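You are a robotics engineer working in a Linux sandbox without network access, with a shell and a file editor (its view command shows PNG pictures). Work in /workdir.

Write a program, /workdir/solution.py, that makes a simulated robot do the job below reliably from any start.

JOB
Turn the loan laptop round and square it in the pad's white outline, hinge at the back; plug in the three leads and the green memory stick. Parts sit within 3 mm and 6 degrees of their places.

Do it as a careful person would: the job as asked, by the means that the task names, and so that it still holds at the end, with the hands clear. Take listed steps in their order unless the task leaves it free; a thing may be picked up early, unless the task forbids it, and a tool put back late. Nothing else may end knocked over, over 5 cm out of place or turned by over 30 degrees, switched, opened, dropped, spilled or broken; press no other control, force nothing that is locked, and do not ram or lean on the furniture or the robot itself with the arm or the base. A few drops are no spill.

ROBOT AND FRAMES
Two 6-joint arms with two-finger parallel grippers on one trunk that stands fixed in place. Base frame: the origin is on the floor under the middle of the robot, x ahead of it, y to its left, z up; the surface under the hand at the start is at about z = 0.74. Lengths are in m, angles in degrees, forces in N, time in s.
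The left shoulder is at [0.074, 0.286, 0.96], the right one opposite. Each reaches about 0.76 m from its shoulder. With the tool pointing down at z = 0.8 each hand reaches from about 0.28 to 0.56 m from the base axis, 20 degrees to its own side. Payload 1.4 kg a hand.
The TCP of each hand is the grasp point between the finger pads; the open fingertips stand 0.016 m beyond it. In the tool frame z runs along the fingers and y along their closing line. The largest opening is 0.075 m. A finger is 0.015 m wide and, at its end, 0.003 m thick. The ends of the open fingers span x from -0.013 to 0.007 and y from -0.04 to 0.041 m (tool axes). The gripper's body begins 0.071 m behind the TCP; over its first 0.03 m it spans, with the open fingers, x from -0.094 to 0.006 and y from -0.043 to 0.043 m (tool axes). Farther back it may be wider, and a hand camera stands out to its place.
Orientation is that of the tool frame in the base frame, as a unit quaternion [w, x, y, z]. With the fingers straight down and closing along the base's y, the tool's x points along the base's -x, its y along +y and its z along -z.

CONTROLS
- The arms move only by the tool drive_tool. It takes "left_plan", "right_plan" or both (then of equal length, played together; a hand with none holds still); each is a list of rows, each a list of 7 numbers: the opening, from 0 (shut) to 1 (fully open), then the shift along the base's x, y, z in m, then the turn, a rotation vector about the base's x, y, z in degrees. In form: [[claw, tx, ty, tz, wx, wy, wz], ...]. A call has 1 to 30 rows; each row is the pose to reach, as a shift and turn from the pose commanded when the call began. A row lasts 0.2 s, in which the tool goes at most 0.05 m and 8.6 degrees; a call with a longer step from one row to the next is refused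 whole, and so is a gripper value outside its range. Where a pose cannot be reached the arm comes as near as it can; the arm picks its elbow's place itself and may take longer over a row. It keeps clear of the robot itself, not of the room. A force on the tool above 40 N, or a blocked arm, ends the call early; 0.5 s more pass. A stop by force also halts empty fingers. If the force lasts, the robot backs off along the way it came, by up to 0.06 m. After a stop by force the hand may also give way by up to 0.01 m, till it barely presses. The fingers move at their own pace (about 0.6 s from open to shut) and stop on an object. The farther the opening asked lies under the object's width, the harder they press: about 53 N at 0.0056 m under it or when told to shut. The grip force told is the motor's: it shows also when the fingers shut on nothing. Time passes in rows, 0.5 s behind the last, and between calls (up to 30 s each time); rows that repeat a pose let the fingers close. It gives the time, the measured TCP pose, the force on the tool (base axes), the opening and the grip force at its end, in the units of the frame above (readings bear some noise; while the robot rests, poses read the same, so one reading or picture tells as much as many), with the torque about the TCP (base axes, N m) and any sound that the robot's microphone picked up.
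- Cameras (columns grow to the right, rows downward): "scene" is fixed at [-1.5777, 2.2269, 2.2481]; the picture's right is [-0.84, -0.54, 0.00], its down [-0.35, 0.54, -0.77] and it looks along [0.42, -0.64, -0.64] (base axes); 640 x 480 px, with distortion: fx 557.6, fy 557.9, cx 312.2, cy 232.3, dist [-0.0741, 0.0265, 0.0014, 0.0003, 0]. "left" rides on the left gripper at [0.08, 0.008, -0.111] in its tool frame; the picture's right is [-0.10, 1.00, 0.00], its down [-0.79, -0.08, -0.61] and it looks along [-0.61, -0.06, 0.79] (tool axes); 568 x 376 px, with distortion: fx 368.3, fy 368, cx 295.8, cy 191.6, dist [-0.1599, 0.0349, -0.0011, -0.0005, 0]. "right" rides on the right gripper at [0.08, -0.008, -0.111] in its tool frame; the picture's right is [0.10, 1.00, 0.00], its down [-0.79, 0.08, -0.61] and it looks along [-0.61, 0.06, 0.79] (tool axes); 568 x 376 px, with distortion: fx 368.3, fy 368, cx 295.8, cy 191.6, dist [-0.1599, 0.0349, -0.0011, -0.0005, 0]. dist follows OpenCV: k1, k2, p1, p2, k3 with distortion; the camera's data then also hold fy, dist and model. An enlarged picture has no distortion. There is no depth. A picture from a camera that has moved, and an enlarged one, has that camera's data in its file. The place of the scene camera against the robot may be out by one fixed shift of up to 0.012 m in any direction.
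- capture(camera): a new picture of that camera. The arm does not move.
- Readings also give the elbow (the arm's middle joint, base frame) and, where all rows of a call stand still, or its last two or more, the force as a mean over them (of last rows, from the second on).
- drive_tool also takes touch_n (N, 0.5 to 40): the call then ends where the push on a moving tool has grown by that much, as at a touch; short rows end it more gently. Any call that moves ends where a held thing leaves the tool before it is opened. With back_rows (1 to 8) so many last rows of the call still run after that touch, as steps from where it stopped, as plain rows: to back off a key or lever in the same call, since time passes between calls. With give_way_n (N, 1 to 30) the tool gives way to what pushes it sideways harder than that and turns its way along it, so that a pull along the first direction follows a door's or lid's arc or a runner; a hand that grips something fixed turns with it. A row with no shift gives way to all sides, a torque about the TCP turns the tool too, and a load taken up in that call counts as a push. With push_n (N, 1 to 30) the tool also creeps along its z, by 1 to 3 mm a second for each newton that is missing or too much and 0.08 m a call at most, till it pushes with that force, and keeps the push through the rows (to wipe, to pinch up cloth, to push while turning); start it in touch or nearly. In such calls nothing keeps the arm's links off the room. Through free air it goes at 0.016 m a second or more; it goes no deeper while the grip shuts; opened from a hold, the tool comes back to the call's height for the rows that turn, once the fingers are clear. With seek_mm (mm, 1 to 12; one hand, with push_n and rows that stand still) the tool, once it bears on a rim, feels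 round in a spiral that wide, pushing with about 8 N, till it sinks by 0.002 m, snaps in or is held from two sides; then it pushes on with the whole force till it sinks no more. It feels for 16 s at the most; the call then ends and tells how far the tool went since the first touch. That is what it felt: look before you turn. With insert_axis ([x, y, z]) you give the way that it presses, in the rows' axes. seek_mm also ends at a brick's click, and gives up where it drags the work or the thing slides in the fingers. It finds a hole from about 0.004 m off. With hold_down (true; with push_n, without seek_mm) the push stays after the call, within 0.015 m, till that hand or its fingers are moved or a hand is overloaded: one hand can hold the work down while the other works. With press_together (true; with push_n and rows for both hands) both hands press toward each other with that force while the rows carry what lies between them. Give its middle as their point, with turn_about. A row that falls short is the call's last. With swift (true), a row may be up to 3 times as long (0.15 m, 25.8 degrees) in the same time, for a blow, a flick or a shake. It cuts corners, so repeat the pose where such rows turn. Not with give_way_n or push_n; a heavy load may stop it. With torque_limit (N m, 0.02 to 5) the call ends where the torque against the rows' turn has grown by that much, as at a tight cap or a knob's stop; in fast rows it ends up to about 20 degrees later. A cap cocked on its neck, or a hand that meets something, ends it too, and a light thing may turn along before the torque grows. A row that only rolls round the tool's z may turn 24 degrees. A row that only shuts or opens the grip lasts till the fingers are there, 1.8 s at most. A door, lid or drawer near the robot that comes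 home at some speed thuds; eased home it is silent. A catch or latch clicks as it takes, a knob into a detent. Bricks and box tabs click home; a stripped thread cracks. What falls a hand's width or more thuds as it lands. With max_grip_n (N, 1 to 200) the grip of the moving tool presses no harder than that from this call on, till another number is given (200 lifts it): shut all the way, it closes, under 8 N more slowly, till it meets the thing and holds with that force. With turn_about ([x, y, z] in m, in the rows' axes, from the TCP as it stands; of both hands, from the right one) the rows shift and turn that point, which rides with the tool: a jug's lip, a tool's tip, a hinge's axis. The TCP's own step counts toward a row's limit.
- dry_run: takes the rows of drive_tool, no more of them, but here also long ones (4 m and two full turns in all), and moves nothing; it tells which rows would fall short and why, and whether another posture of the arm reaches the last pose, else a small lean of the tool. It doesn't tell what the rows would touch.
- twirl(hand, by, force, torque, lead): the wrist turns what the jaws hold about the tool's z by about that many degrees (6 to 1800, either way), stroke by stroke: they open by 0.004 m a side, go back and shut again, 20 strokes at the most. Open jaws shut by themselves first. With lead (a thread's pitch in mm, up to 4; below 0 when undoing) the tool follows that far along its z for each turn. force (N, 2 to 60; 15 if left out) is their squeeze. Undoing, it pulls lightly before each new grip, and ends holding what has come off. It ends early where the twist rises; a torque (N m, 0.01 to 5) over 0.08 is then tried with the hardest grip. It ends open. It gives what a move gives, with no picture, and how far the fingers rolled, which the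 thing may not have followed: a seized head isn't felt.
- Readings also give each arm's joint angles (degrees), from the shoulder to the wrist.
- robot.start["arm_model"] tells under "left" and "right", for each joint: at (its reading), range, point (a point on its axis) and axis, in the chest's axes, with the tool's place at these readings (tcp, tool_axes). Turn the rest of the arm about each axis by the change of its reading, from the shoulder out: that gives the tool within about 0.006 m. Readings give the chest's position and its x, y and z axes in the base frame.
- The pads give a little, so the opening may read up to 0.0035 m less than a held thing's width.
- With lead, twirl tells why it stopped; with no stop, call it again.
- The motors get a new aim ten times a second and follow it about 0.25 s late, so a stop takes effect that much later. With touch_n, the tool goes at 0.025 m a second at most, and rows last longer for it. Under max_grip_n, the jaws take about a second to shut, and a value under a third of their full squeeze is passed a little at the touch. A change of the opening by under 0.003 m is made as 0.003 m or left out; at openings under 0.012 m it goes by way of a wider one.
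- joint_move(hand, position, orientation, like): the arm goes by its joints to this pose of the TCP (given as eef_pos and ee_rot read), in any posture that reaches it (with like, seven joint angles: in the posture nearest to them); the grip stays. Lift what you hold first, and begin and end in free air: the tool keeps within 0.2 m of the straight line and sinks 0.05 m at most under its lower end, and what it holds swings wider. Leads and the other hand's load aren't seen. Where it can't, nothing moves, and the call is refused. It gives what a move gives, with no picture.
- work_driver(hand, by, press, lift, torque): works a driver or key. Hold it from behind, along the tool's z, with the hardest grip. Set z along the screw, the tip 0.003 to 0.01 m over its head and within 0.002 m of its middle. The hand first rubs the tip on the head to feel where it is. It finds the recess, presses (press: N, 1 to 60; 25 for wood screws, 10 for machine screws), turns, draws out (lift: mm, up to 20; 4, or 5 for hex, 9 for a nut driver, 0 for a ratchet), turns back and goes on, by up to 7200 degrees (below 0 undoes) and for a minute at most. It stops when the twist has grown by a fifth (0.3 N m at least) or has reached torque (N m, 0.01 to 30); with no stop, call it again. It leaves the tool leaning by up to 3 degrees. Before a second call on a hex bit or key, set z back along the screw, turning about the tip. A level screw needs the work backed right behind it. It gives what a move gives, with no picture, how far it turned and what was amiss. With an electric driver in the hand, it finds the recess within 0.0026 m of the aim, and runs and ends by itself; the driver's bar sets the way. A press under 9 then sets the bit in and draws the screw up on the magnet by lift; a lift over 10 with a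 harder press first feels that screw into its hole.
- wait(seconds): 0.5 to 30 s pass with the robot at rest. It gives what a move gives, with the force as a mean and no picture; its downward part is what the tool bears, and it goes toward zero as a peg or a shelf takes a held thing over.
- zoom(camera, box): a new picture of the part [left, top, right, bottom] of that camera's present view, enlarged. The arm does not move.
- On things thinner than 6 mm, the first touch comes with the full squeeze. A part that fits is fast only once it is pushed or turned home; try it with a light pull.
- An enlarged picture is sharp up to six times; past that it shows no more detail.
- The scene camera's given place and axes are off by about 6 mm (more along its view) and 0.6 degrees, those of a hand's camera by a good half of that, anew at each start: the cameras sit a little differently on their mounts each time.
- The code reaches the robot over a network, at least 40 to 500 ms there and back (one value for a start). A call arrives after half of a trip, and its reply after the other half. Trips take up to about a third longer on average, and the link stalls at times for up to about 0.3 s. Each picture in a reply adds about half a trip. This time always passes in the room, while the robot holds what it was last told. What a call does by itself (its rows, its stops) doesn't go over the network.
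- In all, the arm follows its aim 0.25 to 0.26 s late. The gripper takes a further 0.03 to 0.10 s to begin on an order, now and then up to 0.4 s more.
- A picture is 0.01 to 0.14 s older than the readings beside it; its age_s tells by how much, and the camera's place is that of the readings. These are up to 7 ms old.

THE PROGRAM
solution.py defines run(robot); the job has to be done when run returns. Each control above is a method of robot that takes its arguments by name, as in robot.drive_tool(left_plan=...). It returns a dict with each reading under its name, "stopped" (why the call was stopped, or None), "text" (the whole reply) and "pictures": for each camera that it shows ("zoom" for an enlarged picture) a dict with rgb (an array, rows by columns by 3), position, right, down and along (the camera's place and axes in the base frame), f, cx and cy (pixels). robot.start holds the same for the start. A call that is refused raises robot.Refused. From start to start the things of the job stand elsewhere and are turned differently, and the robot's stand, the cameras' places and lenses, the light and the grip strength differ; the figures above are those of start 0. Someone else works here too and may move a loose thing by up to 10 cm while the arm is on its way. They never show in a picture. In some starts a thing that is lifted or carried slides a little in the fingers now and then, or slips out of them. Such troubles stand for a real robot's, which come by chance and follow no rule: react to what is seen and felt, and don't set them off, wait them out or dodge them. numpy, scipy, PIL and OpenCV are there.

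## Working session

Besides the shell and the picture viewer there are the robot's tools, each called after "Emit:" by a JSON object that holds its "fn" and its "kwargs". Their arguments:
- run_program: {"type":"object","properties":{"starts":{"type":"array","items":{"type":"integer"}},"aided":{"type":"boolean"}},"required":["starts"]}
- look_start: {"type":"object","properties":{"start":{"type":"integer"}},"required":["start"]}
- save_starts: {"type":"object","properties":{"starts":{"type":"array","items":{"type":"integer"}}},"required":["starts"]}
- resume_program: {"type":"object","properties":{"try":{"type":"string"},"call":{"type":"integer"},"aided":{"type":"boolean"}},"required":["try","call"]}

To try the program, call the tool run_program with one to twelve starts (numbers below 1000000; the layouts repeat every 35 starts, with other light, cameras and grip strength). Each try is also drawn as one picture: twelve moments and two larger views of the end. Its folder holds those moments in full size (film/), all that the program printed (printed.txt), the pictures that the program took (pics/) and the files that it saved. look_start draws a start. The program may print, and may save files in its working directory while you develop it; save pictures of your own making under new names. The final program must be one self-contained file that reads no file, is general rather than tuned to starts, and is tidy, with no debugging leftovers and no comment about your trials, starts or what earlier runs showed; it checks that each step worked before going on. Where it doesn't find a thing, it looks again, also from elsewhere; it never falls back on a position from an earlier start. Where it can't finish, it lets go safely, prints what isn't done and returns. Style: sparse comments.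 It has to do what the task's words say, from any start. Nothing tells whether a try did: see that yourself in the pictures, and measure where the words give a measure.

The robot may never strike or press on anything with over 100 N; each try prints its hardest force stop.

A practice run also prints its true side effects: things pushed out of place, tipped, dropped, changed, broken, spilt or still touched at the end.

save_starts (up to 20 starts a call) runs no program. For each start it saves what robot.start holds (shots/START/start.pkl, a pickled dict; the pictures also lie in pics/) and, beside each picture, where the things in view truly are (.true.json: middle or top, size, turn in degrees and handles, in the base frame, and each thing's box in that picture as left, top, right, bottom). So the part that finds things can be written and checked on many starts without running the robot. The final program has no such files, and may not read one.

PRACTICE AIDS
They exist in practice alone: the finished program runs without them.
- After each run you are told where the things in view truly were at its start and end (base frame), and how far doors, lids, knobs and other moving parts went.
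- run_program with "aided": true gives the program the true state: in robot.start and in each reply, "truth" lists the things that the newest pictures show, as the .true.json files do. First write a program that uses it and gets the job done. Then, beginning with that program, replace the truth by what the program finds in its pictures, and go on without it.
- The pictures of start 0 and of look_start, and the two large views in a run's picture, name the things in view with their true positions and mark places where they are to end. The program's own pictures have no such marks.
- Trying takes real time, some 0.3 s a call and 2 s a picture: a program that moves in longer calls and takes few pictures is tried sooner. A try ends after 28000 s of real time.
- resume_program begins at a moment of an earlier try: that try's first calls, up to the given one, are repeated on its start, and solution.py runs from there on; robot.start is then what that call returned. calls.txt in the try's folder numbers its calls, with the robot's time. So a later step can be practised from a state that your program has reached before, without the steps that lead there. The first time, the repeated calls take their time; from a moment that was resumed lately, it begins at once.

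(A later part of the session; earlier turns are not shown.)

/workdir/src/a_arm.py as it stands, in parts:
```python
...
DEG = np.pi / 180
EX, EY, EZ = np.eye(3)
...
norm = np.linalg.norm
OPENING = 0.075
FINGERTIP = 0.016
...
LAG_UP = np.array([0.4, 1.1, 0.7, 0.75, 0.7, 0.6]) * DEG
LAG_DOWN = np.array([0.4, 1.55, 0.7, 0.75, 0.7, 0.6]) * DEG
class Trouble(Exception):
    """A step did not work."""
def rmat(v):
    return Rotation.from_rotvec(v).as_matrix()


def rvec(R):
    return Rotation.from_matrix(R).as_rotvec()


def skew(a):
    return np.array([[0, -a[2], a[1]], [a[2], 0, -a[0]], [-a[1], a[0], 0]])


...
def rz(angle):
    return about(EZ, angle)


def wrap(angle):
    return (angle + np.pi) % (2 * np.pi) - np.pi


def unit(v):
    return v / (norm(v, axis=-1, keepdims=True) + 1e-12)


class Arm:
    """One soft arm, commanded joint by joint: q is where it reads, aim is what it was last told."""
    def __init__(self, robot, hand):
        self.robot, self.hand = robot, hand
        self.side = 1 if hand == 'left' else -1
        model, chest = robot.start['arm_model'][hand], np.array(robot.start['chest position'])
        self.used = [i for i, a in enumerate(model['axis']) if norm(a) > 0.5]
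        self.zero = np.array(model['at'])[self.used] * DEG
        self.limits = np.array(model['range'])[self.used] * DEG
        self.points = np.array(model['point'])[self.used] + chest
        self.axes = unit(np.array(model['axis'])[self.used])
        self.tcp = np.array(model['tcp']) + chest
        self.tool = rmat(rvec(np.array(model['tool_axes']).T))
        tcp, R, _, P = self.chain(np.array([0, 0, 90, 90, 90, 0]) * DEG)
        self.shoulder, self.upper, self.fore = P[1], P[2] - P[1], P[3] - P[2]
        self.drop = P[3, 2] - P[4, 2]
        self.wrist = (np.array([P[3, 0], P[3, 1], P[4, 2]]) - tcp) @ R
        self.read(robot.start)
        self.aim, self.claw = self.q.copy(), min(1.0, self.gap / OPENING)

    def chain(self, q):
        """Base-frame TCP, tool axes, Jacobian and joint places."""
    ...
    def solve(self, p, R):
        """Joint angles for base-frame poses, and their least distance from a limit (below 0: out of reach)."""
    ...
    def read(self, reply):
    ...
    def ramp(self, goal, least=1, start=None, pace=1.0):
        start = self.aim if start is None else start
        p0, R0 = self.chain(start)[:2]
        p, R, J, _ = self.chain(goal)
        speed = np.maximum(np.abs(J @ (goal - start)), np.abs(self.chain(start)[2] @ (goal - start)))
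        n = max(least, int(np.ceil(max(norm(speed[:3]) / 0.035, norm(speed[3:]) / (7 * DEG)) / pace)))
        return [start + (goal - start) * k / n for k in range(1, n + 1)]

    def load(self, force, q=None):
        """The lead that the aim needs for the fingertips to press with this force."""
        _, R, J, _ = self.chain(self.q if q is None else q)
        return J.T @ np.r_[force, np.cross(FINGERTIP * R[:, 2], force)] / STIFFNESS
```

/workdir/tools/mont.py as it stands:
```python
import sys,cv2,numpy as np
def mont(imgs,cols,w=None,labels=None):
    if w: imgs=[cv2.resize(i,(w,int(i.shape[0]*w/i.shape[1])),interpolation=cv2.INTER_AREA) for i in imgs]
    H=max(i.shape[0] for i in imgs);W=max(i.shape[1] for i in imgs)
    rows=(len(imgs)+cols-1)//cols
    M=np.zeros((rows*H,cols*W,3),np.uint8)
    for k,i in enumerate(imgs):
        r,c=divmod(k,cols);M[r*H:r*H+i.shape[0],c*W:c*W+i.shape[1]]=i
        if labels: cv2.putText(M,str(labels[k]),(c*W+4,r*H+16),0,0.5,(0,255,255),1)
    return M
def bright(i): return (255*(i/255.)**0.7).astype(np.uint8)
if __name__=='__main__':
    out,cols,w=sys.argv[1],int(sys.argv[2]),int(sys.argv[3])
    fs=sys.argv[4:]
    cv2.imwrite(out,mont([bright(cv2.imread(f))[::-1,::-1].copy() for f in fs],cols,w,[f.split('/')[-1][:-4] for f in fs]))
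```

```bash
cd /workdir; cat >> src/a_arm.py <<'E'

    def toward(self, q, share=0.85):
        """The aim that brings the joints to q against their friction."""
        gap = q - self.q
        return q + share * np.where(gap > 0, LAG_UP, -LAG_DOWN) * (np.abs(gap) > 0.05 * DEG)


class Body:
    """Both arms, and the calls that move them."""

    def __init__(self, robot):
        self.robot = robot
        self.left, self.right = self.arms = [Arm(robot, hand) for hand in ('left', 'right')]
        self.reply = robot.start

    def take(self, reply):
        self.reply = reply
        for arm in self.arms:
            arm.read(reply)

    def anchor(self, arm, q):
        """Go to q by an absolute move, after which the aim is known."""
        p, R = arm.chain(q)[:2]
        like = np.zeros(7)
        like[arm.used] = q / DEG
        turn = np.roll(Rotation.from_matrix(R).as_quat(), 1)
        self.take(self.robot.joint_move(hand=arm.hand, position=p.tolist(), orientation=turn.tolist(),
                                        like=like.tolist()))
        arm.aim = q.copy()

    def play(self, plans, hold=0):
        """Play lists of aims for one arm or both."""
        length = max(map(len, plans.values())) + hold
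        plans = {arm: aims + aims[-1:] * (length - len(aims)) for arm, aims in plans.items()}
        for k in range(0, length, 30):
            self.take(self.robot.drive_tool(**{arm.hand + '_plan': arm.rows(aims[k:k + 30])
                                               for arm, aims in plans.items()}))
            for arm, aims in plans.items():
                arm.aim = aims[k:k + 30][-1].copy()
            why = self.reply['stopped'] or next((key for key in self.reply if 'out of reach' in key), None)
            if why:
                for arm in plans:
                    self.take(self.robot.drive_tool(**{arm.hand + '_plan': [[arm.claw, 0, 0, 0.02, 0, 0, 0]]}))
                    self.anchor(arm, np.clip(arm.q, arm.limits[:, 0] + DEG, arm.limits[:, 1] - DEG))
                raise Trouble(f'a move ended early: {why}')

    def go(self, arm, *path, hold=2, pace=1.0):
        aims = [arm.aim]
        for q in path[:-1]:
            aims += arm.ramp(q, start=aims[-1], pace=pace)
        gap = path[-1] - (path[-2] if len(path) > 1 else arm.q)
        last = path[-1] + 0.85 * np.where(gap > 0, LAG_UP, -LAG_DOWN) * np.minimum(np.abs(gap) / (0.3 * DEG), 1)
        self.play({arm: aims[1:] + arm.ramp(last, start=aims[-1], pace=pace)}, hold)

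    def grip(self, arm, width, hold=3):
        arm.claw = width / OPENING
        self.play({arm: [arm.aim]}, hold)
E
cat > src/b_view.py <<'E'


PAD_LOW, PAD_HIGH = np.array([-0.18, -0.225]), np.array([0.24, 0.375])
OUTLINE = np.array([0.116, 0.167])
HALF = np.array([0.11, 0.161])
LID, FEET, FILLET = 0.0265, 0.0028, 0.004
TABLE = -0.001


def disk(r):
    return cv2.getStructuringElement(cv2.MORPH_ELLIPSE, (2 * r + 1, 2 * r + 1))


def finger_mask(hand, claw, shape):
    c = claw
    near = [(293 - 93 * c, 148 + 4 * c), (298 - 86 * c, 170), (298 - 86 * c, 376), (150 - 40 * c, 376),
            (195 - 133 * c, 300), (272 - 95 * c, 195)]
    far = [(297 + 96 * c, 148 - 8 * c), (292 + 98 * c, 170), (300 + 112 * c, 376), (420 + 100 * c, 376),
           (402 + 158 * c, 320), (385 + 135 * c, 272 - 17 * c), (315 + 105 * c, 192 - 22 * c)]
    mask = np.zeros(shape, np.uint8)
    for outline in (np.array(near, float), np.array(far, float)):
        if hand == 'right':
            outline[:, 0] = 588 - outline[:, 0]
        cv2.fillPoly(mask, [outline.round().astype(np.int32)], 1)
    mask[318:, int(130 - 130 * c):int(490 + 80 * c)] = 1
    return cv2.dilate(mask, disk(15)) > 0


class View:
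    """A hand camera's picture; p and R are the camera's place in the pad's frame."""

    def __init__(self, picture, arm, whole=None):
        self.arm, self.q = arm, arm.q.copy()
        self.rgb = picture['rgb'].astype(np.float32)
        self.f = np.array([picture['f'], picture.get('fy', picture['f'])])
        self.c = np.array([picture['cx'], picture['cy']])
        self.dist = np.array(picture.get('dist', np.zeros(5)), float)
        tcp, R = arm.chain(arm.q)[:2]
        self.mount = R.T @ (picture['position'] - tcp)
        self.mount_axes = R.T @ rmat(rvec(np.column_stack([picture[k] for k in ('right', 'down', 'along')])))
        self.p, self.R = np.zeros(3), np.eye(3)
        shape = self.rgb.shape[:2]
        if whole is None:
            self.free = ~finger_mask(arm.hand, min(1.0, arm.gap / OPENING), shape)
        else:
            grid = np.stack(np.meshgrid(np.arange(shape[1]), np.arange(shape[0])), -1)
            self.free = whole.inside(whole.free, whole.pixels(self.rays(grid)))
        self.free[:3] = self.free[-3:] = self.free[:, :3] = self.free[:, -3:] = False
        self.soft = cv2.GaussianBlur(self.rgb, (0, 0), 1.2) + 1
        self.hue = np.log(self.soft[..., 2] / self.soft[..., 0])
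        lit = self.free & (self.soft[..., 1] > 20)
        self.grey_hue, self.pad_hue = self.hues(self.hue[lit]) if whole is None else (whole.grey_hue, whole.pad_hue)
        self.blue = lit & (self.hue > (self.grey_hue + self.pad_hue) / 2 + 0.04) & (self.hue < self.pad_hue + 0.3)
        self.warm = self.rgb[..., 0] - self.rgb[..., 2] * np.exp(-self.pad_hue)
        self.lum = self.rgb.mean(2)
        self.level = np.median(self.lum[self.blue]) if self.blue.sum() > 500 else 0.5 * np.median(self.lum[lit])

    @staticmethod
    def hues(hue):
        """Blue-to-red ratios (as logarithms) of the grey things and of the pad."""
        split, grey, pad = -0.03, -0.27, 0.21
        for _ in range(4):
            low, high = hue[(hue < split) & (hue > split - 0.45)], hue[(hue > split) & (hue < split + 0.45)]
            if len(low) > 2000:
                grey = np.median(low)
            pad = np.median(high) if len(high) > 2000 else grey + 0.48
            split = np.clip((grey + pad) / 2, -0.2, 0.15)
        return grey, pad

    def pixels(self, Q):
        z = np.maximum(Q[..., 2], 1e-3)
        x, y = Q[..., 0] / z, Q[..., 1] / z
        k1, k2, p1, p2, k3 = self.dist
        r2 = np.minimum(x * x + y * y, 2.0)
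        k = 1 + r2 * (k1 + r2 * (k2 + r2 * k3))
        return np.stack([x * k + 2 * p1 * x * y + p2 * (r2 + 2 * x * x),
                         y * k + p1 * (r2 + 2 * y * y) + 2 * p2 * x * y], -1) * self.f + self.c

    def project(self, P):
        return self.pixels((P - self.p) @ self.R)

    def rays(self, uv):
        d = (np.asarray(uv, float) - self.c) / self.f
        x, y = d[..., 0], d[..., 1]
        k1, k2, p1, p2, k3 = self.dist
        for _ in range(10 if self.dist.any() else 0):
            r2 = x * x + y * y
            k = 1 + r2 * (k1 + r2 * (k2 + r2 * k3))
            x, y = ((d[..., 0] - 2 * p1 * x * y - p2 * (r2 + 2 * x * x)) / k,
                    (d[..., 1] - p1 * (r2 + 2 * y * y) - 2 * p2 * x * y) / k)
        return np.stack([x, y, np.ones_like(x)], -1)

    def behind(self, P, z=0.0):
        """Where the lines of sight through P reach the height z."""
        return self.p + (P - self.p) * ((z - self.p[2]) / np.minimum(P[..., 2] - self.p[2], -1e-3))[..., None]

    @staticmethod
    def sample(image, uv):
        return map_coordinates(image, [uv[..., 1], uv[..., 0]], order=1, cval=0.0)

    @staticmethod
    def inside(mask, uv):
        u, (h, w) = np.round(uv).astype(int), mask.shape
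        ok = (u[..., 0] >= 0) & (u[..., 0] < w) & (u[..., 1] >= 0) & (u[..., 1] < h)
        return ok & mask[u[..., 1].clip(0, h - 1), u[..., 0].clip(0, w - 1)]

    def shows(self, P):
        return self.inside(self.free, self.project(P)) & ((P - self.p) @ self.R[:, 2] > 0.03)

    def cover(self, a, b, radius):
        """Rule out the part of the picture that a rod from a to b hides."""
        mask = np.zeros(self.free.shape, np.uint8)
        for P in np.linspace(a, b, 12):
            Q = (P - self.p) @ self.R
            if Q[2] > 0.03 and norm(Q[:2]) < 1.6 * Q[2]:
                cv2.circle(mask, tuple(int(u) for u in self.pixels(Q)), int(self.f[0] * radius / Q[2]), 1, -1)
        self.free &= mask == 0
        self.blue &= self.free

    def across(self, P, T, N):
        """Pixels of edge points, the directions along and across the edge, and pixels per metre across."""
        uv = self.project(P)
        along = unit(self.project(P + 1e-4 * T) - uv)
        normal = along[:, ::-1] * [1, -1]
        scale = ((self.project(P + 1e-4 * N) - uv) * normal).sum(1) / 1e-4
        return uv, along, normal * np.where(scale < 0, -1, 1)[:, None], np.abs(scale)

    def profiles(self, image, uv, along, normal, reach):
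        steps = np.arange(-2 * reach - 20, 2 * reach + 21) / 2
        S = uv[:, None] + steps[None, :, None] * normal[:, None]
        return steps, sum(self.sample(image, S + j * along[:, None]) for j in range(-2, 3)) / 5

    def probe(self, P, T, N, image, reach, ridge=False):
        """The strongest falling edge (or bright ridge) across each model point."""
        uv, along, normal, scale = self.across(P, T, N)
        steps, profile = self.profiles(image, uv, along, normal, reach)
        if ridge:
            response, width = np.zeros_like(profile), 0.0018 * scale
            for low, high, sigma in ((-1, 1.6, 2.6), (1.6, 2.6, 4.2), (2.6, 3.8, 6.4), (3.8, np.inf, 9.0)):
                i = (width > low) & (width <= high)
                response[i] = -2 * sigma ** 2 * gaussian_filter1d(profile[i], sigma, order=2, mode='nearest')
        else:
            response = -5.5 * gaussian_filter1d(profile, 2.2, order=1, mode='nearest')
        offset, strength = peaks(steps, response, reach)
        hit = uv + offset[:, None] * normal
        strength *= self.inside(self.free, hit + 3 * normal) & self.inside(self.free, hit - 3 * normal)
        return hit, normal, scale, strength


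def peaks(steps, response, reach):
    """Place and height of each row's best peak within reach; the height is 0 where there is none."""
    weight = np.where(np.abs(steps) <= reach, 1 - 0.4 * (steps / reach) ** 2, 0)
    i, row = (response * weight).argmax(1).clip(1, len(steps) - 2), np.arange(len(response))
    for _ in range(2):
        here = response[row, i]
        i = (i + (response[row, i + 1] > here) * 1 - (response[row, i - 1] > here) * 1).clip(1, len(steps) - 2)
    a, b, c = response[row, i - 1], response[row, i], response[row, i + 1]
    offset = steps[i] + 0.25 * (c - a) / np.maximum(2 * b - a - c, 1e-6)
    found = (b >= a) & (b >= c) & (np.abs(offset) < reach)
    return np.where(found, offset, 0), np.where(found, b, 0)


def edge(a, b, normal, step):
    """Points, tangents and outward normals along a straight edge."""
    a, b = np.array(a, float), np.array(b, float)
    n = max(2, int(norm(b - a) / step))
    return np.stack([a + (b - a) * ((np.arange(n) + 0.5) / n)[:, None], np.tile(unit(b - a), (n, 1)),
                     np.tile(np.array(normal, float), (n, 1))])


def frame(low, high, margin, step):
    (x0, y0), (x1, y1), m = low, high, margin
    return np.hstack([edge((x0, y0 + m, 0), (x0, y1 - m, 0), -EX, step), edge((x1, y0 + m, 0), (x1, y1 - m, 0), EX, step),
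                      edge((x0 + m, y0, 0), (x1 - m, y0, 0), -EY, step), edge((x0 + m, y1, 0), (x1 - m, y1, 0), EY, step)])


PAD_EDGE = frame(PAD_LOW, PAD_HIGH, 0.01, 0.007)
PAD_LINE = frame(-OUTLINE, OUTLINE, 0.012, 0.005)


def from_laptop(pose, P):
    return P @ rz(pose[2]).T + [pose[0], pose[1], 0]


def to_laptop(pose, P):
    return (P - [pose[0], pose[1], 0]) @ rz(pose[2])


def on_pad(P, margin=0.0):
    return ((P[..., :2] > PAD_LOW + margin) & (P[..., :2] < PAD_HIGH - margin)).all(-1)


def hidden_by_laptop(view, P, pose, margin=0.003):
    Q = to_laptop(pose, P)
    d = to_laptop(pose, view.p) - Q
    d[np.abs(d) < 1e-9] = 1e-9
    a, b = (np.r_[-HALF - margin, -0.01] - Q) / d, (np.r_[HALF + margin, LID] - Q) / d
    return np.maximum(np.minimum(a, b).max(-1), 0) < np.maximum(a, b).min(-1)


def laptop_rim(camera):
    """The shut laptop's silhouette for a camera at this place in the laptop's frame."""
    a = np.linspace(0, np.pi / 2, 8)
    section = np.vstack([[0, FEET], np.column_stack([FILLET * (np.cos(a) - 1), LID + FILLET * (np.sin(a) - 1)])])
    parts = []
    for axis, sign in ((0, -1), (0, 1), (1, -1), (1, 1)):
        out, along, span = sign * np.eye(3)[axis], np.eye(3)[1 - axis], HALF[1 - axis] - 0.011
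        i = ((HALF[axis] + section[:, 0] - camera @ out) / (camera[2] - section[:, 1])).argmax()
        middle = out * (HALF[axis] + section[i, 0]) + section[i, 1] * EZ
        beside_hinge = (axis, sign) == (0, 1) and i > 0
        for u0, u1 in ((-span, -0.135), (0.135, span)) if beside_hinge else ((-span, span),):
            parts.append(edge(middle + u0 * along, middle + u1 * along, out, 0.005))
    return np.hstack(parts)


def match_marks(view, pose, reach):
    """Pair the pad's and the laptop's edges with the picture: points, on the laptop?, hits, normals, found?, kind."""
    parts = []
    for kind, (P, T, N) in enumerate((PAD_EDGE, PAD_LINE) if pose is None else
                                     (PAD_EDGE, PAD_LINE, laptop_rim(to_laptop(pose, view.p)))):
        W = P
        if kind == 2:
            W, T, N = from_laptop(pose, P), T @ rz(pose[2]).T, N @ rz(pose[2]).T
            seen = view.shows(W) & on_pad(view.behind(W), 0.008)
        else:
            seen = view.shows(W) if pose is None else view.shows(W) & ~hidden_by_laptop(view, W, pose)
        P, W, T, N = P[seen], W[seen], T[seen], N[seen]
        if kind == 1:
            hit, normal, scale, strength = view.probe(W, T, N, view.lum, reach, ridge=True)
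            aside = (0.003 * scale + 4)[:, None] * normal
            found = view.inside(view.blue, hit + aside) | view.inside(view.blue, hit - aside)
        else:
            hit, normal, scale, strength = view.probe(W, T, N if kind else -N, view.warm, reach)
            found = view.inside(view.blue, hit + 4.5 * normal)
        found &= strength > (0.2, 0.25, 0.12)[kind] * view.level
        parts.append((P, hit, normal, found, np.full(len(P), kind)))
    return [np.concatenate(column) for column in zip(*parts)]


def pad_guesses(view, span, tilt):
    """Camera poses round the present one that explain the blue pad and its white line, best first."""
    blue = cv2.morphologyEx(view.blue.astype(np.uint8), cv2.MORPH_OPEN, disk(1))
    _, labels, stats, _ = cv2.connectedComponentsWithStats(blue)
    blue = (stats[:, 4] > 150)[labels] & (labels > 0)
    if blue.sum() < 2000:
        return []
    full = cv2.morphologyEx(blue.astype(np.uint8), cv2.MORPH_CLOSE, disk(8))
    red = cv2.GaussianBlur(view.rgb[..., 0], (0, 0), 0.8)
    ridge = cv2.morphologyEx(red, cv2.MORPH_TOPHAT, disk(8))
    clear = cv2.erode(view.free.astype(np.uint8), disk(5), borderValue=0) > 0

    def pick(mask, count):
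        y, x = np.nonzero(mask)
        return np.column_stack([x, y])[np.linspace(0, len(x) - 1, min(count, len(x))).astype(int)]

    line = pick((full > 0) & (ridge > 0.45 * (red - ridge) + 8) & view.free, 200)
    rim, inner = pick((full > cv2.erode(full, disk(1))) & clear, 300), pick(blue, 200)
    gy, gx = np.gradient(cv2.GaussianBlur(full.astype(np.float32), (0, 0), 2.5))
    out = -unit(np.column_stack([gx[rim[:, 1], rim[:, 0]], gy[rim[:, 1], rim[:, 0]]]))
    rays, cuts, rows = view.rays(np.vstack([line, rim, inner])), np.cumsum([len(line), len(rim)]), np.arange(len(rim))

    def flat(rays, x):
        r, p = rays @ (rmat(x[3:]) @ view.R).T, view.p + x[:3]
        return p[:2] + r[:, :2] * p[2] / np.maximum(-r[:, 2:], 0.05)

    at, aside, beyond = (flat(view.rays(rim + d), np.zeros(6)) for d in (0, out[:, ::-1] * [1, -1], out))
    normal = unit(aside - at)[:, ::-1] * [1, -1]
    normal *= np.sign((normal * (beyond - at)).sum(1))[:, None]
    axis = np.abs(normal).argmax(1)
    side, square = np.where(normal[rows, axis] > 0, PAD_HIGH[axis], PAD_LOW[axis]), np.abs(normal).max(1) > 0.92

    def misses(x, shift=np.zeros(2)):
        on_line, on_rim, within = (g + shift[..., None, :] for g in np.split(flat(rays, x), cuts))
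        d = np.abs(on_line) - OUTLINE
        past = np.maximum(PAD_LOW - on_rim, on_rim - PAD_HIGH)[..., rows, 1 - axis] > 0.03
        return (np.where(d.max(-1) > 0, norm(np.maximum(d, 0), axis=-1), d.max(-1)),
                np.where(square & ~past, on_rim[..., rows, axis] - side, 1.0),
                np.maximum(np.maximum(PAD_LOW - within, within - PAD_HIGH).max(-1), 0))

    def score(d, scale):
        a, b, c = (1 / (1 + (e / scale) ** 2) for e in d)
        return 1.5 * a.sum(-1) + b.sum(-1) + 3 * (c - 1).sum(-1)

    steps = np.arange(-span, span + 1e-6, 0.02)
    shifts = np.stack(np.meshgrid(steps, steps), -1).reshape(-1, 2)
    sigma, guesses = np.array([span, span, 0.012, tilt, tilt, tilt]), []
    for turn in np.vstack([np.zeros(3), tilt * np.eye(3), -tilt * np.eye(3)]):
        scores = score(misses(np.r_[0, 0, 0, turn], shifts), 0.02)
        for _ in range(2):
            x = np.r_[shifts[scores.argmax()], 0, turn]
            scores[norm(shifts - x[:2], axis=1) < 0.05] = -np.inf
            for scale in (0.025, 0.02, 0.015, 0.01, 0.007, 0.005, 0.004, 0.003):
                r, J = linearise(lambda y: np.concatenate(misses(y)), x, 1e-5)
                w = 0.05 / (1 + (r / scale) ** 2) ** 2 / scale ** 2 * (np.abs(J).max(1) < 50)
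                x = x - np.linalg.solve(J.T @ (J * w[:, None]) + np.diag(sigma ** -2), J.T @ (w * r) + x / sigma ** 2)
            guesses.append((score(misses(x), 0.004) - 3 * ((x / sigma)[2:] ** 2).sum(), x))
    best = []
    for _, x in sorted(guesses, key=lambda guess: -guess[0]):
        if all(norm(x[:3] - other[:3]) + 0.4 * norm(x[3:] - other[3:]) > 0.015 for other in best):
            best.append(x)
    return best[:3]


def linearise(function, x, step=1e-6):
    r = function(x)
    return r, np.column_stack([(function(x + step * e) - r) / step for e in np.eye(len(x))])


def laptop_guesses(view):
    """Poses (but for half a turn) at which the laptop would hide what is missing of the blue, best first."""
    cell, n = 0.004, 225
    steps = (np.arange(n) - n // 2) * cell
    middle = (PAD_LOW + PAD_HIGH) / 2
    P = np.stack(np.broadcast_arrays(middle[0] + steps[None], middle[1] + steps[:, None], LID / 2), -1)
    uv, seen = view.project(P), view.shows(P)
    blue = view.inside(cv2.morphologyEx(view.blue.astype(np.uint8), cv2.MORPH_CLOSE, disk(4)) > 0, uv) & seen
    evidence = ((seen & ~blue & on_pad(view.behind(P), 0.01)) - 1.5 * blue).astype(np.float32)
    found = []
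    for angle in np.arange(0, 180, 2.5):
        M = cv2.getRotationMatrix2D((n // 2, n // 2), angle, 1)
        turned = cv2.warpAffine(evidence, M, (n, n))
        inner, outer = (cv2.boxFilter(turned, -1, tuple(int(k) * 2 + 1 for k in (HALF + m) / cell), normalize=False,
                                      borderType=cv2.BORDER_CONSTANT) for m in (0.004, 0.03))
        _, top, _, at = cv2.minMaxLoc(1.5 * inner - 0.5 * outer)
        place = middle + (cv2.invertAffineTransform(M) @ [*at, 1] - n // 2) * cell
        found.append((top, np.r_[place, angle * DEG]))
    best = []
    for top, pose in sorted(found, key=lambda item: -item[0]):
        if top > 300 and all(abs(wrap(2 * (pose[2] - other[2]))) > 20 * DEG for other in best):
            best.append(pose)
    return best[:2]


def hinge_vote(view, pose):
    """Above 0 where the lid's yellow label and the black hinge lie as this pose has them, below 0 where opposite."""
    def patch(x0, x1, y0, y1, sign):
        P = np.stack(np.meshgrid(sign * np.linspace(x0, x1, 7), sign * np.linspace(y0, y1, 15), [LID]), -1)[:, :, 0]
        P = from_laptop(pose, P)
        return view.project(P), view.shows(P)

    vote = 0.0
    for sign in (1, -1):
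        uv, seen = patch(-0.088, -0.062, -0.138, -0.072, sign)
        if seen.mean() > 0.4:
            vote += sign * np.clip(4 * (view.sample(view.hue, uv)[seen] < view.grey_hue - 0.4).mean() - 0.5, -0.5, 1)
        uv, seen = patch(0.092, 0.11, -0.11, 0.11, sign)
        lum, seen = view.sample(view.lum, uv)[seen.all(1)], seen.all(1)
        if seen.sum() > 4:
            dark = lum[:, 3:].min(1) < np.minimum(0.5 * lum[:, 0], 0.7 * view.level)
            vote += sign * (dark.mean() - 0.4)
    return vote
E
cat > src/c_world.py <<'E'


class World:
    """A Kalman filter over the pad's place, the laptop's pose and the errors of both arms and their cameras."""

    ORIGIN, YAW, LAPTOP = slice(0, 3), 3, slice(4, 7)
    PLAY = 0.13 * DEG

    def __init__(self, body):
        per_arm = np.r_[np.array([0.8, 0.8, 0.8, 2.2, 2.2, 2.8]) * DEG, [self.PLAY] * 6,
                        np.array([0.05, 0.05, 0.2, 0.2]) * DEG, [0.0028] * 3, [0.25 * DEG] * 3]
        self.P = np.diag(np.r_[0.15, 0.15, 0.002, 0.5 * DEG, 0.1, 0.1, 1.0, per_arm, per_arm] ** 2)
        self.x = np.zeros(len(self.P))
        self.x[self.ORIGIN] = 0.42, 0.145, 0.741
        self.at = {body.left: 7, body.right: 7 + len(per_arm)}
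        for at in self.at.values():
            self.x[at + 12:at + 16] = np.array([0.03, 0.03, 0.3, 0.3]) * DEG
        self.seen_at = {arm: arm.q.copy() for arm in body.arms}
        self.pad_known = self.laptop_known = False
        self.hinge = 0.0

    @property
    def laptop(self):
        return np.r_[self.x[4:6], wrap(self.x[6])]

    @staticmethod
    def sag(arm, q):
        """How each flex term turns the joints under the arm's own weight."""
        tcp, R, J, P = arm.chain(q)
        masses = ((P[1] + P[2]) / 2, 10), ((P[2] + P[3]) / 2, 8), ((P[3] + P[4]) / 2, 4), (tcp + R @ [0.03, 0, -0.11], 9)
        torque = [sum(weight * np.cross(EZ, p - P[j]) @ J[3:, j] for p, weight in masses[j - 1:]) for j in range(1, 5)]
        return np.vstack([np.zeros(4), np.diag(torque), np.zeros(4)])

    def offsets(self, arm, q):
        x = self.x[self.at[arm]:]
        return x[:6] + x[6:12] + self.sag(arm, q) @ x[12:16]

    def to_pad(self, p):
        return (p - self.x[self.ORIGIN]) @ rz(self.x[self.YAW])

    def to_base(self, p):
        return p @ rz(self.x[self.YAW]).T + self.x[self.ORIGIN]

    def tool(self, arm, q=None):
        """Where the tool truly is when the joints read q."""
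        q = arm.q if q is None else q
        p, R = arm.chain(q + self.offsets(arm, q))[:2]
        return self.to_pad(p), rz(-self.x[self.YAW]) @ R

    def tip(self, arm):
        p, R = self.tool(arm)
        return p + FINGERTIP * R[:, 2]

    def joints(self, arm, p, R):
        """The readings that put the tool at this pose, and their margin to the limits."""
        q, margin = arm.solve(self.to_base(p), rz(self.x[self.YAW]) @ R)
        q = q - self.offsets(arm, q)
        return q, min(margin, (q - arm.limits[:, 0]).min(), (arm.limits[:, 1] - q).min())

    def place_camera(self, view):
        """Set the view's pose from the state; gives how camera and laptop depend on the state."""
        arm, at = view.arm, self.at[view.arm]
        tcp, R, J, _ = arm.chain(view.q + self.offsets(arm, view.q))
        lever, back = R @ (view.mount + self.x[at + 16:at + 19]), rz(-self.x[self.YAW])
        view.p, view.R = self.to_pad(tcp + lever), back @ R @ rmat(self.x[at + 19:at + 22]) @ view.mount_axes
        J = np.vstack([back @ (J[:3] - skew(lever) @ J[3:]), back @ J[3:]])
        H = np.zeros((9, len(self.x)))
        H[:3, :3], H[:6, 3], H[6:, self.LAPTOP] = -back, np.r_[np.cross(view.p, EZ), -EZ], np.eye(3)
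        H[:6, at:at + 16] = np.hstack([J, J, J @ self.sag(arm, view.q)])
        H[:3, at + 16:at + 19] = H[3:6, at + 19:at + 22] = back @ R
        return H

    def moved(self, arm):
        """Let the joints' play drift with the way that they have gone since the last picture."""
        keep = 0.97 * np.exp(-norm(arm.q - self.seen_at[arm]) / (25 * DEG))
        i = np.arange(6, 12) + self.at[arm]
        self.x[i] *= keep
        self.P[i] *= keep
        self.P[:, i] *= keep
        self.P[i, i] += (1 - keep ** 2) * self.PLAY ** 2
        self.seen_at[arm] = arm.q.copy()

    def expect_laptop(self, pose, spread):
        """Take the laptop to be at this pose, give or take so many metres."""
        self.x[self.LAPTOP] = pose
        self.P[self.LAPTOP] = self.P[:, self.LAPTOP] = 0
        self.P[self.LAPTOP, self.LAPTOP] = np.diag([1, 1, 40]) * spread ** 2

    def align(self, view, start, with_laptop):
        """Fit camera and laptop to the picture's edges; gives the new state and how well it fits."""
        H = self.place_camera(view)
        S = H @ self.P @ H.T + 1e-10 * np.eye(9)
        prior, p0, R0, pose0, x = np.linalg.inv(S), view.p, view.R, self.x[self.LAPTOP].copy(), start.copy()
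        for reach in (14, 10, 6, 4, 3):
            view.p, view.R = p0 + x[:3], rmat(x[3:6]) @ R0
            P, hit, normal, found, kind = match_marks(view, pose0 + x[6:] if with_laptop else None, reach)

            def misses(y):
                W = np.where(kind[:, None] >= 2, from_laptop(pose0 + y[6:], P), P)
                return ((view.pixels((W - p0 - y[:3]) @ rmat(y[3:6]) @ R0) - hit) * normal).sum(1)

            for _ in range(3):
                r, J = linearise(misses, x)
                scale = reach / 3.5
                w = 0.3 * found / (1 + (r / scale) ** 2) ** 2 / scale ** 2
                info = J.T @ (J * w[:, None]) + prior
                x = x - np.linalg.solve(info, J.T @ (w * r) + prior @ x)
        good, after = found & (np.abs(r) < 1.5), np.linalg.inv(info)
        gain = self.P @ H.T @ prior
        return dict(x=self.x + gain @ x, P=self.P - gain @ (S - after) @ gain.T, surprise=x @ prior @ x,
                    pad=(good[kind < 2].sum(), (kind < 2).sum()), rim=(good[kind >= 2].sum(), (kind >= 2).sum()),
                    spread=np.sqrt(np.diag(after)))

    def accept(self, view, fit):
        self.x, self.P = fit['x'], (fit['P'] + fit['P'].T) / 2
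        self.place_camera(view)

    def observe(self, view, other):
        """Take in a picture; tells whether it showed where the laptop is."""
        self.moved(view.arm)
        self.place_camera(view)
        tcp, R, _, P = other.chain(other.q)
        for a, b, radius in ((P[2], P[3], 0.05), (P[3], tcp - 0.09 * R[:, 2], 0.075), (tcp - 0.06 * R[:, 2], tcp, 0.045),
                             (tcp + R @ [0.08, 0, -0.11], tcp + R @ [-0.06, 0, -0.09], 0.05)):
            view.cover(self.to_pad(a), self.to_pad(b), radius if self.pad_known else radius + 0.01)

        def fits(counts, least):
            return counts[0] >= least and counts[0] > 0.6 * counts[1]

        if self.laptop_known:
            self.P[self.LAPTOP, self.LAPTOP] += np.diag([1, 1, 40]) * 0.0004 ** 2
            fit = self.align(view, np.zeros(9), True)
            if fits(fit['pad'], 0) and fits(fit['rim'], 15) and fit['surprise'] < 60:
                self.accept(view, fit)
                return True
        kept, camera = (self.x.copy(), self.P.copy()), (view.p, view.R)
        S = self.place_camera(view) @ self.P @ self.place_camera(view).T
        starts = [np.zeros(6)]
        if S[3:6, 3:6].trace() > (1.2 * DEG) ** 2:
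            starts += pad_guesses(view, 0.04 if self.pad_known else 0.2, 2.5 * DEG)
        tries = []
        for start in starts:
            view.p, view.R = camera[0] + start[:3], rmat(start[3:]) @ camera[1]
            for pose in laptop_guesses(view):
                pose[2] += np.pi * np.round((kept[0][6] - pose[2]) / np.pi)
                self.expect_laptop(pose, 0.02)
                tries.append(self.align(view, np.r_[start, 0, 0, 0], True))
        self.x, self.P = kept
        self.place_camera(view)
        tries = [fit for fit in tries if fits(fit['pad'], 40) and fits(fit['rim'], 30) and fit['surprise'] < 60]
        if not tries:
            return False
        self.accept(view, max(tries, key=lambda fit: 2 * (fit['pad'][0] + fit['rim'][0]) - fit['pad'][1] - fit['rim'][1]))
        self.pad_known = self.laptop_known = True
        return True

    def check_hinge(self, view):
        self.hinge = np.clip(self.hinge, -3, 3) + hinge_vote(view, self.laptop)
        if self.hinge < 0:
            self.hinge, self.x[6] = -self.hinge, self.x[6] + np.pi
E
cat > tools/lib.py <<'E'
import glob,pickle,time,sys,json
for f in sorted(glob.glob('/workdir/src/[a-x]_*.py')): exec(compile(open(f).read(),f,'exec'))
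from mont import mont,bright
np.set_printoptions(precision=1,suppress=True,linewidth=200)
class Fake:
    def __init__(s,start): s.start=start
def load_start(s): return Fake(pickle.load(open(f'/workdir/shots/{s}/start.pkl','rb')))
ORG={0:(.42,.145),3:(.42,.045),7:(.47,.245),10:(.37,.045),12:(.52,.045),15:(.47,.045),25:(.52,.145),26:(.32,.145),32:(.47,.195)}
for ks,o in(((1,2,5,9,14,30),(.37,.195)),((4,18,22,31),(.37,.145)),((6,8,24),(.37,.245)),((11,19),(.47,.095)),((13,27,29),(.47,.145)),((16,23),(.37,.095)),((17,33),(.42,.195)),((20,34),(.42,.145)),((21,28),(.42,.245))):
    for k in ks: ORG[k]=o
def truelap(T,s=None):
    T={t['name']:t for t in T}; L=T['loan laptop']; l=T['loan laptop lid']
    h=np.array(l['pivot'])-np.array(L['centre']); a=np.degrees(np.arctan2(h[1],h[0]))
    y=L['yaw']+90; y=y+180*np.round((a-y)/180); o=(0,0) if s is None else ORG[s%35]
    return np.array([L['centre'][0]-o[0],L['centre'][1]-o[1],wrap(np.radians(y))])
def show(v,lap,z=1,rot=True):
    im=bright(v.rgb[:,:,::-1]); im[~v.free]=im[~v.free]//4*3
    im=cv2.resize(im,None,fx=z,fy=z,interpolation=cv2.INTER_CUBIC)
    P,hit,n,found,kind=match_marks(v,lap,3)
    W=P if lap is None else np.where(kind[:,None]>=2,from_laptop(lap,P),P); uv=v.project(W); good=found&(np.abs(((uv-hit)*n).sum(1))<1.5)
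    for u,g in zip(uv,good): cv2.circle(im,tuple(np.round(((u+0.5)*z-0.5)*16).astype(int)),14,(0,255,0) if g else (0,0,255),-1,cv2.LINE_AA,4)
    return im[::-1,::-1].copy() if rot else im
E
cat > /tmp/a.py <<'E'
from lib import *
for s in (18,32,1,7,27,22):
    log=pickle.load(open(f'runs/006_start{s}/log.pkl','rb')); b=Body(load_start(s)); w=World(b); out=[]
    for l in log:
        if l['what']=='go': b.take(l['res'])
        if l['what']!='cap': continue
        a=b.left if l['hand']=='left' else b.right; o=b.right if a is b.left else b.left
        t=time.time(); v=View(l['res']['pictures'][a.hand],a); w.place_camera(v); p0,R0=v.p,v.R
        ok=w.observe(v,o); vote=hinge_vote(v,w.laptop)
        if ok: w.check_hinge(v)
        try: T=truelap(l['res']['truth'],s)
        except Exception: pass
        e=w.laptop-T
        out.append(f"{a.hand[0]}{int(ok)} {norm(v.p-p0)*1000:.1f}mm {norm(rvec(v.R@R0.T))/DEG:.2f}d lap {e[0]*1000:.1f},{e[1]*1000:.1f},{wrap(e[2])/DEG:.1f} v{vote:.1f} t{time.time()-t:.1f}")
    print(s,(w.x[:3]-[*ORG[s],.741])*1000,w.x[3]/DEG); print(' | '.join(out))
E
./py /tmp/a.py
```

```text
18 [ 4.4 -3.   2. ] -0.2984098984951784
l1 45.2mm 3.23d lap -0.0,0.6,0.0 v2.5 t0.6 | l1 1.9mm 0.27d lap -0.1,0.8,-0.0 v2.0 t0.1 | l0 0.2mm 0.08d lap -0.1,0.8,-0.0 v2.5 t0.2 | l0 0.0mm 0.00d lap -0.1,0.8,-0.0 v2.0 t0.2 | l1 0.9mm 0.07d lap -0.1,0.8,-0.0 v1.4 t0.1 | l1 4.4mm 0.34d lap 1.1,-2.3,0.5 v1.1 t0.2 | l1 2.7mm 0.23d lap 0.8,-2.3,0.2 v1.5 t0.1 | l1 2.0mm 0.21d lap 3.5,0.4,0.0 v1.9 t0.2 | l1 0.6mm 0.24d lap 3.5,0.3,0.0 v1.1 t0.1 | l1 1.8mm 0.36d lap 0.8,0.6,-0.2 v1.6 t0.2 | l0 0.3mm 0.18d lap 0.8,0.6,-0.2 v0.6 t0.2 | r1 3.0mm 1.95d lap 1.9,0.4,-0.0 v1.4 t0.1 | r0 0.0mm 0.01d lap 1.9,0.4,-0.0 v0.6 t0.2 | r0 0.0mm 0.00d lap 1.9,0.4,-0.0 v1.1 t0.2 | r1 1.9mm 0.32d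 lap 1.4,0.4,-0.2 v0.6 t0.1 | r0 0.3mm 0.08d lap 1.4,0.4,-0.2 v0.0 t0.2 | r1 1.2mm 0.14d lap 1.4,0.6,-0.2 v0.1 t0.1 | r1 2.6mm 0.25d lap 1.0,0.7,-0.2 v1.4 t0.1 | r0 0.5mm 0.13d lap 1.0,0.7,-0.2 v0.0 t0.2 | r1 1.3mm 0.12d lap 0.8,0.5,-0.2 v-0.4 t0.1
32 [-0.8  0.3  0.3] 0.2837548444056439
l1 72.3mm 1.24d lap 0.3,0.1,-0.3 v1.5 t0.6 | l1 0.7mm 0.39d lap 0.4,0.2,-0.3 v1.4 t0.1 | l1 0.8mm 0.45d lap 0.4,0.3,-0.3 v1.8 t0.1 | l1 1.2mm 0.18d lap -53.3,-48.8,89.6 v-0.1 t0.2 | l1 2.2mm 0.18d lap -53.4,-49.7,89.5 v-0.5 t0.1 | l1 6.1mm 0.37d lap 1.1,-1.3,0.0 v1.5 t0.2 | l1 0.9mm 0.24d lap 0.6,-0.7,-0.2 v2.5 t0.1 | l1 0.3mm 0.16d lap 0.6,-0.7,-0.3 v1.1 t0.1 | l1 0.6mm 0.25d lap 0.4,-0.6,-0.3 v1.1 t0.1 | l1 1.1mm 0.17d lap 0.4,-0.2,-0.3 v1.1 t0.1 | r1 12.0mm 5.77d lap 0.5,-0.2,-0.3 v0.4 t0.1 | r0 0.1mm 0.02d lap 0.5,-0.2,-0.3 v0.0 t0.2 | r0 0.0mm 0.00d lap 0.5,-0.2,-0.3 v-0.4 t0.2 | r0 0.0mm 0.00d lap 0.5,-0.2,-0.3 v0.0 t0.2 | r0 0.0mm 0.00d lap 0.5,-0.2,-0.3 v0.0 t0.2
1 [0.7 0.3 1.9] 0.26404293366668435
l0 0.0mm 0.00d lap -40.0,66.0,-96.0 v-0.5 t0.5 | l1 67.2mm 1.68d lap 2.7,0.6,0.3 v2.5 t0.5 | l1 1.1mm 0.34d lap -3.9,-0.7,0.3 v1.4 t0.2 | l1 0.5mm 0.07d lap -4.0,-0.6,0.3 v1.5 t0.1 | l1 0.8mm 0.12d lap 3.7,0.8,0.4 v2.1 t0.2 | l0 0.2mm 0.04d lap 3.7,0.8,0.4 v0.0 t0.2 | l1 8.4mm 0.29d lap 1.4,0.5,0.3 v0.6 t0.1 | l0 0.4mm 0.10d lap 1.4,0.5,0.3 v0.0 t0.2 | l1 0.4mm 0.11d lap 1.3,0.4,0.3 v2.0 t0.1 | l1 2.2mm 0.30d lap 0.9,0.4,0.4 v2.1 t0.1 | l1 0.9mm 0.28d lap 0.7,0.2,0.4 v1.0 t0.1 | r1 5.1mm 0.38d lap 3.2,5.0,0.3 v1.9 t0.4 | r1 3.5mm 0.35d lap 1.0,0.4,0.3 v1.7 t0.2 | r1 1.7mm 0.24d lap 1.0,0.4,0.3 v2.0 t0.1 | r1 1.0mm 0.17d lap 0.7,0.6,0.3 v1.0 t0.1 | r1 0.9mm 0.20d lap 0.6,0.7,0.3 v1.4 t0.1 | r0 0.5mm 0.11d lap 0.6,0.7,0.3 v0.0 t0.2 | r1 1.9mm 0.18d lap 0.6,0.6,0.4 v1.5 t0.1 | r1 2.0mm 0.36d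 lap 0.8,0.6,0.3 v1.4 t0.1 | r0 1.0mm 0.20d lap 0.8,0.6,0.3 v1.2 t0.1
7 [-4.9  0.7  1. ] 0.3615469586848416
l0 0.0mm 0.00d lap -12.0,-209.0,146.0 v-0.5 t0.5 | l0 0.0mm 0.00d lap -12.0,-209.0,146.0 v0.5 t0.5 | l0 0.0mm 0.00d lap -12.0,-209.0,146.0 v-0.1 t0.5 | l0 0.0mm 0.00d lap -12.0,-209.0,146.0 v0.4 t0.6 | l0 0.0mm 0.00d lap -12.0,-209.0,146.0 v0.1 t0.5 | l1 110.9mm 1.91d lap 4.0,1.4,0.1 v-0.5 t0.4 | l1 1.4mm 0.54d lap 3.2,0.2,-0.2 v0.5 t0.1 | l1 3.8mm 0.40d lap 2.2,0.1,-0.1 v2.0 t0.1 | l1 1.7mm 0.36d lap 1.8,0.5,-0.0 v0.9 t0.1 | l1 1.9mm 0.33d lap 1.7,0.2,0.0 v0.5 t0.1 | l1 0.5mm 0.12d lap 1.5,0.7,0.0 v0.0 t0.1 | r0 0.0mm 0.00d lap 1.5,0.7,0.0 v0.0 t0.6 | r0 0.0mm 0.00d lap 1.5,0.7,0.0 v0.9 t0.5 | r0 0.0mm 0.00d lap 1.5,0.7,0.0 v0.0 t0.5 | r1 13.7mm 3.42d lap -0.6,9.4,0.2 v0.0 t0.6
27 [-0.9 -1.1  0.7] -0.24292428114621198
l1 50.9mm 1.79d lap -0.7,-4.4,0.3 v-2.1 t0.5 | l1 4.9mm 0.94d lap -0.3,-2.3,0.3 v1.1 t0.1 | l1 3.7mm 0.66d lap -0.3,-1.6,0.3 v2.0 t0.1 | l1 1.6mm 0.26d lap -0.7,-7.2,0.6 v2.5 t0.2 | l1 1.7mm 0.55d lap -0.7,-0.3,0.2 v1.1 t0.2 | l1 3.3mm 0.41d lap -0.5,-0.1,0.2 v1.3 t0.0 | l1 1.2mm 0.10d lap -0.5,-0.0,0.1 v1.0 t0.1 | l1 0.6mm 0.28d lap -0.4,-1.0,0.3 v1.4 t0.1 | l1 3.0mm 0.61d lap -0.4,-1.0,0.2 v1.2 t0.1 | l1 1.2mm 0.31d lap -0.1,-1.0,0.2 v0.9 t0.1 | r1 5.7mm 0.91d lap -9.3,-14.1,-3.7 v0.0 t0.4 | r1 5.9mm 0.20d lap 0.2,-0.5,0.2 v1.4 t0.2 | r1 2.0mm 0.24d lap 0.0,-0.5,0.3 v1.9 t0.1 | r1 1.7mm 0.20d lap 0.0,-0.4,0.3 v0.3 t0.1 | r1 1.3mm 0.15d lap -0.1,-0.2,0.3 v0.4 t0.1 | r1 1.0mm 0.17d lap -0.3,-0.2,0.2 v1.4 t0.1 | r1 3.4mm 0.44d lap -0.1,-0.1,0.3 v0.5 t0.1 | r0 0.8mm 0.18d lap -0.1,-0.1,0.3 v0.0 t0.1 | r1 1.5mm 0.23d lap -0.2,-0.5,0.4 v0.9 t0.1
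22 [-5.7 -3.3  2.4] -0.805796490719568
l1 46.3mm 0.74d lap -0.5,0.4,0.5 v1.1 t0.5 | l1 0.6mm 0.10d lap 3.5,0.1,0.3 v2.0 t0.2 | l1 1.9mm 0.16d lap -0.4,0.1,0.4 v2.1 t0.1 | l0 0.2mm 0.07d lap -0.4,0.1,0.4 v1.1 t0.1 | l0 0.1mm 0.04d lap -0.4,0.1,0.4 v1.6 t0.2 | l1 3.3mm 0.49d lap -0.1,0.3,0.4 v0.9 t0.1 | l1 1.5mm 0.05d lap 0.3,0.0,0.5 v2.4 t0.1 | l1 1.4mm 0.26d lap 0.3,0.2,0.4 v1.4 t0.1 | l1 0.3mm 0.16d lap 0.1,0.2,0.5 v1.5 t0.1 | l1 0.8mm 0.26d lap 0.1,0.3,0.5 v1.1 t0.1 | l0 0.4mm 0.11d lap 0.1,0.3,0.5 v1.1 t0.2 | r0 0.0mm 0.00d lap 0.1,0.3,0.5 v-0.5 t0.5 | r0 0.0mm 0.00d lap 0.1,0.3,0.5 v0.1 t0.4 | r0 0.0mm 0.00d lap 0.1,0.3,0.5 v0.1 t0.4 | r1 8.3mm 4.87d lap 0.1,0.4,0.5 v1.1 t0.1 | r1 1.4mm 0.07d lap 0.1,0.4,0.5 v0.0 t0.1 | r1 2.4mm 0.34d lap 0.2,0.3,0.5 v0.1 t0.1 | r1 2.4mm 0.37d lap 0.1,0.8,0.5 v0.1 t0.1 | r0 0.3mm 0.09d lap 0.1,0.8,0.5 v0.0 t0.1 | r1 4.2mm 0.34d lap 0.2,0.5,0.4 v1.1 t0.1
```

```bash
cd /workdir; cat > /tmp/a.py <<'E'
from lib import *
B=pickle.load(open('view/ba.pkl','rb')); ims=[];lab=[]
pick={18:(2,7,12),32:(3,11),1:(0,2),7:(0,),27:(3,),22:(3,11,1)}
for s in pick:
    log=pickle.load(open(f'runs/006_start{s}/log.pkl','rb')); b=Body(load_start(s)); k=0
    for l in log:
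        if l['what']=='go': b.take(l['res'])
        if l['what']!='cap': continue
        a=b.left if l['hand']=='left' else b.right
        if k in pick[s]:
            v=View(l['res']['pictures'][a.hand],a); v.p,v.R=B[s]['views'][k]['p'],B[s]['views'][k]['R']; ims.append(show(v,B[s]['lap'])); lab.append(f'{s}:{k}')
        k+=1
cv2.imwrite('view/m.png',mont(ims,3,None,lab))
E
./py /tmp/a.py
```

```text
(no output)
```

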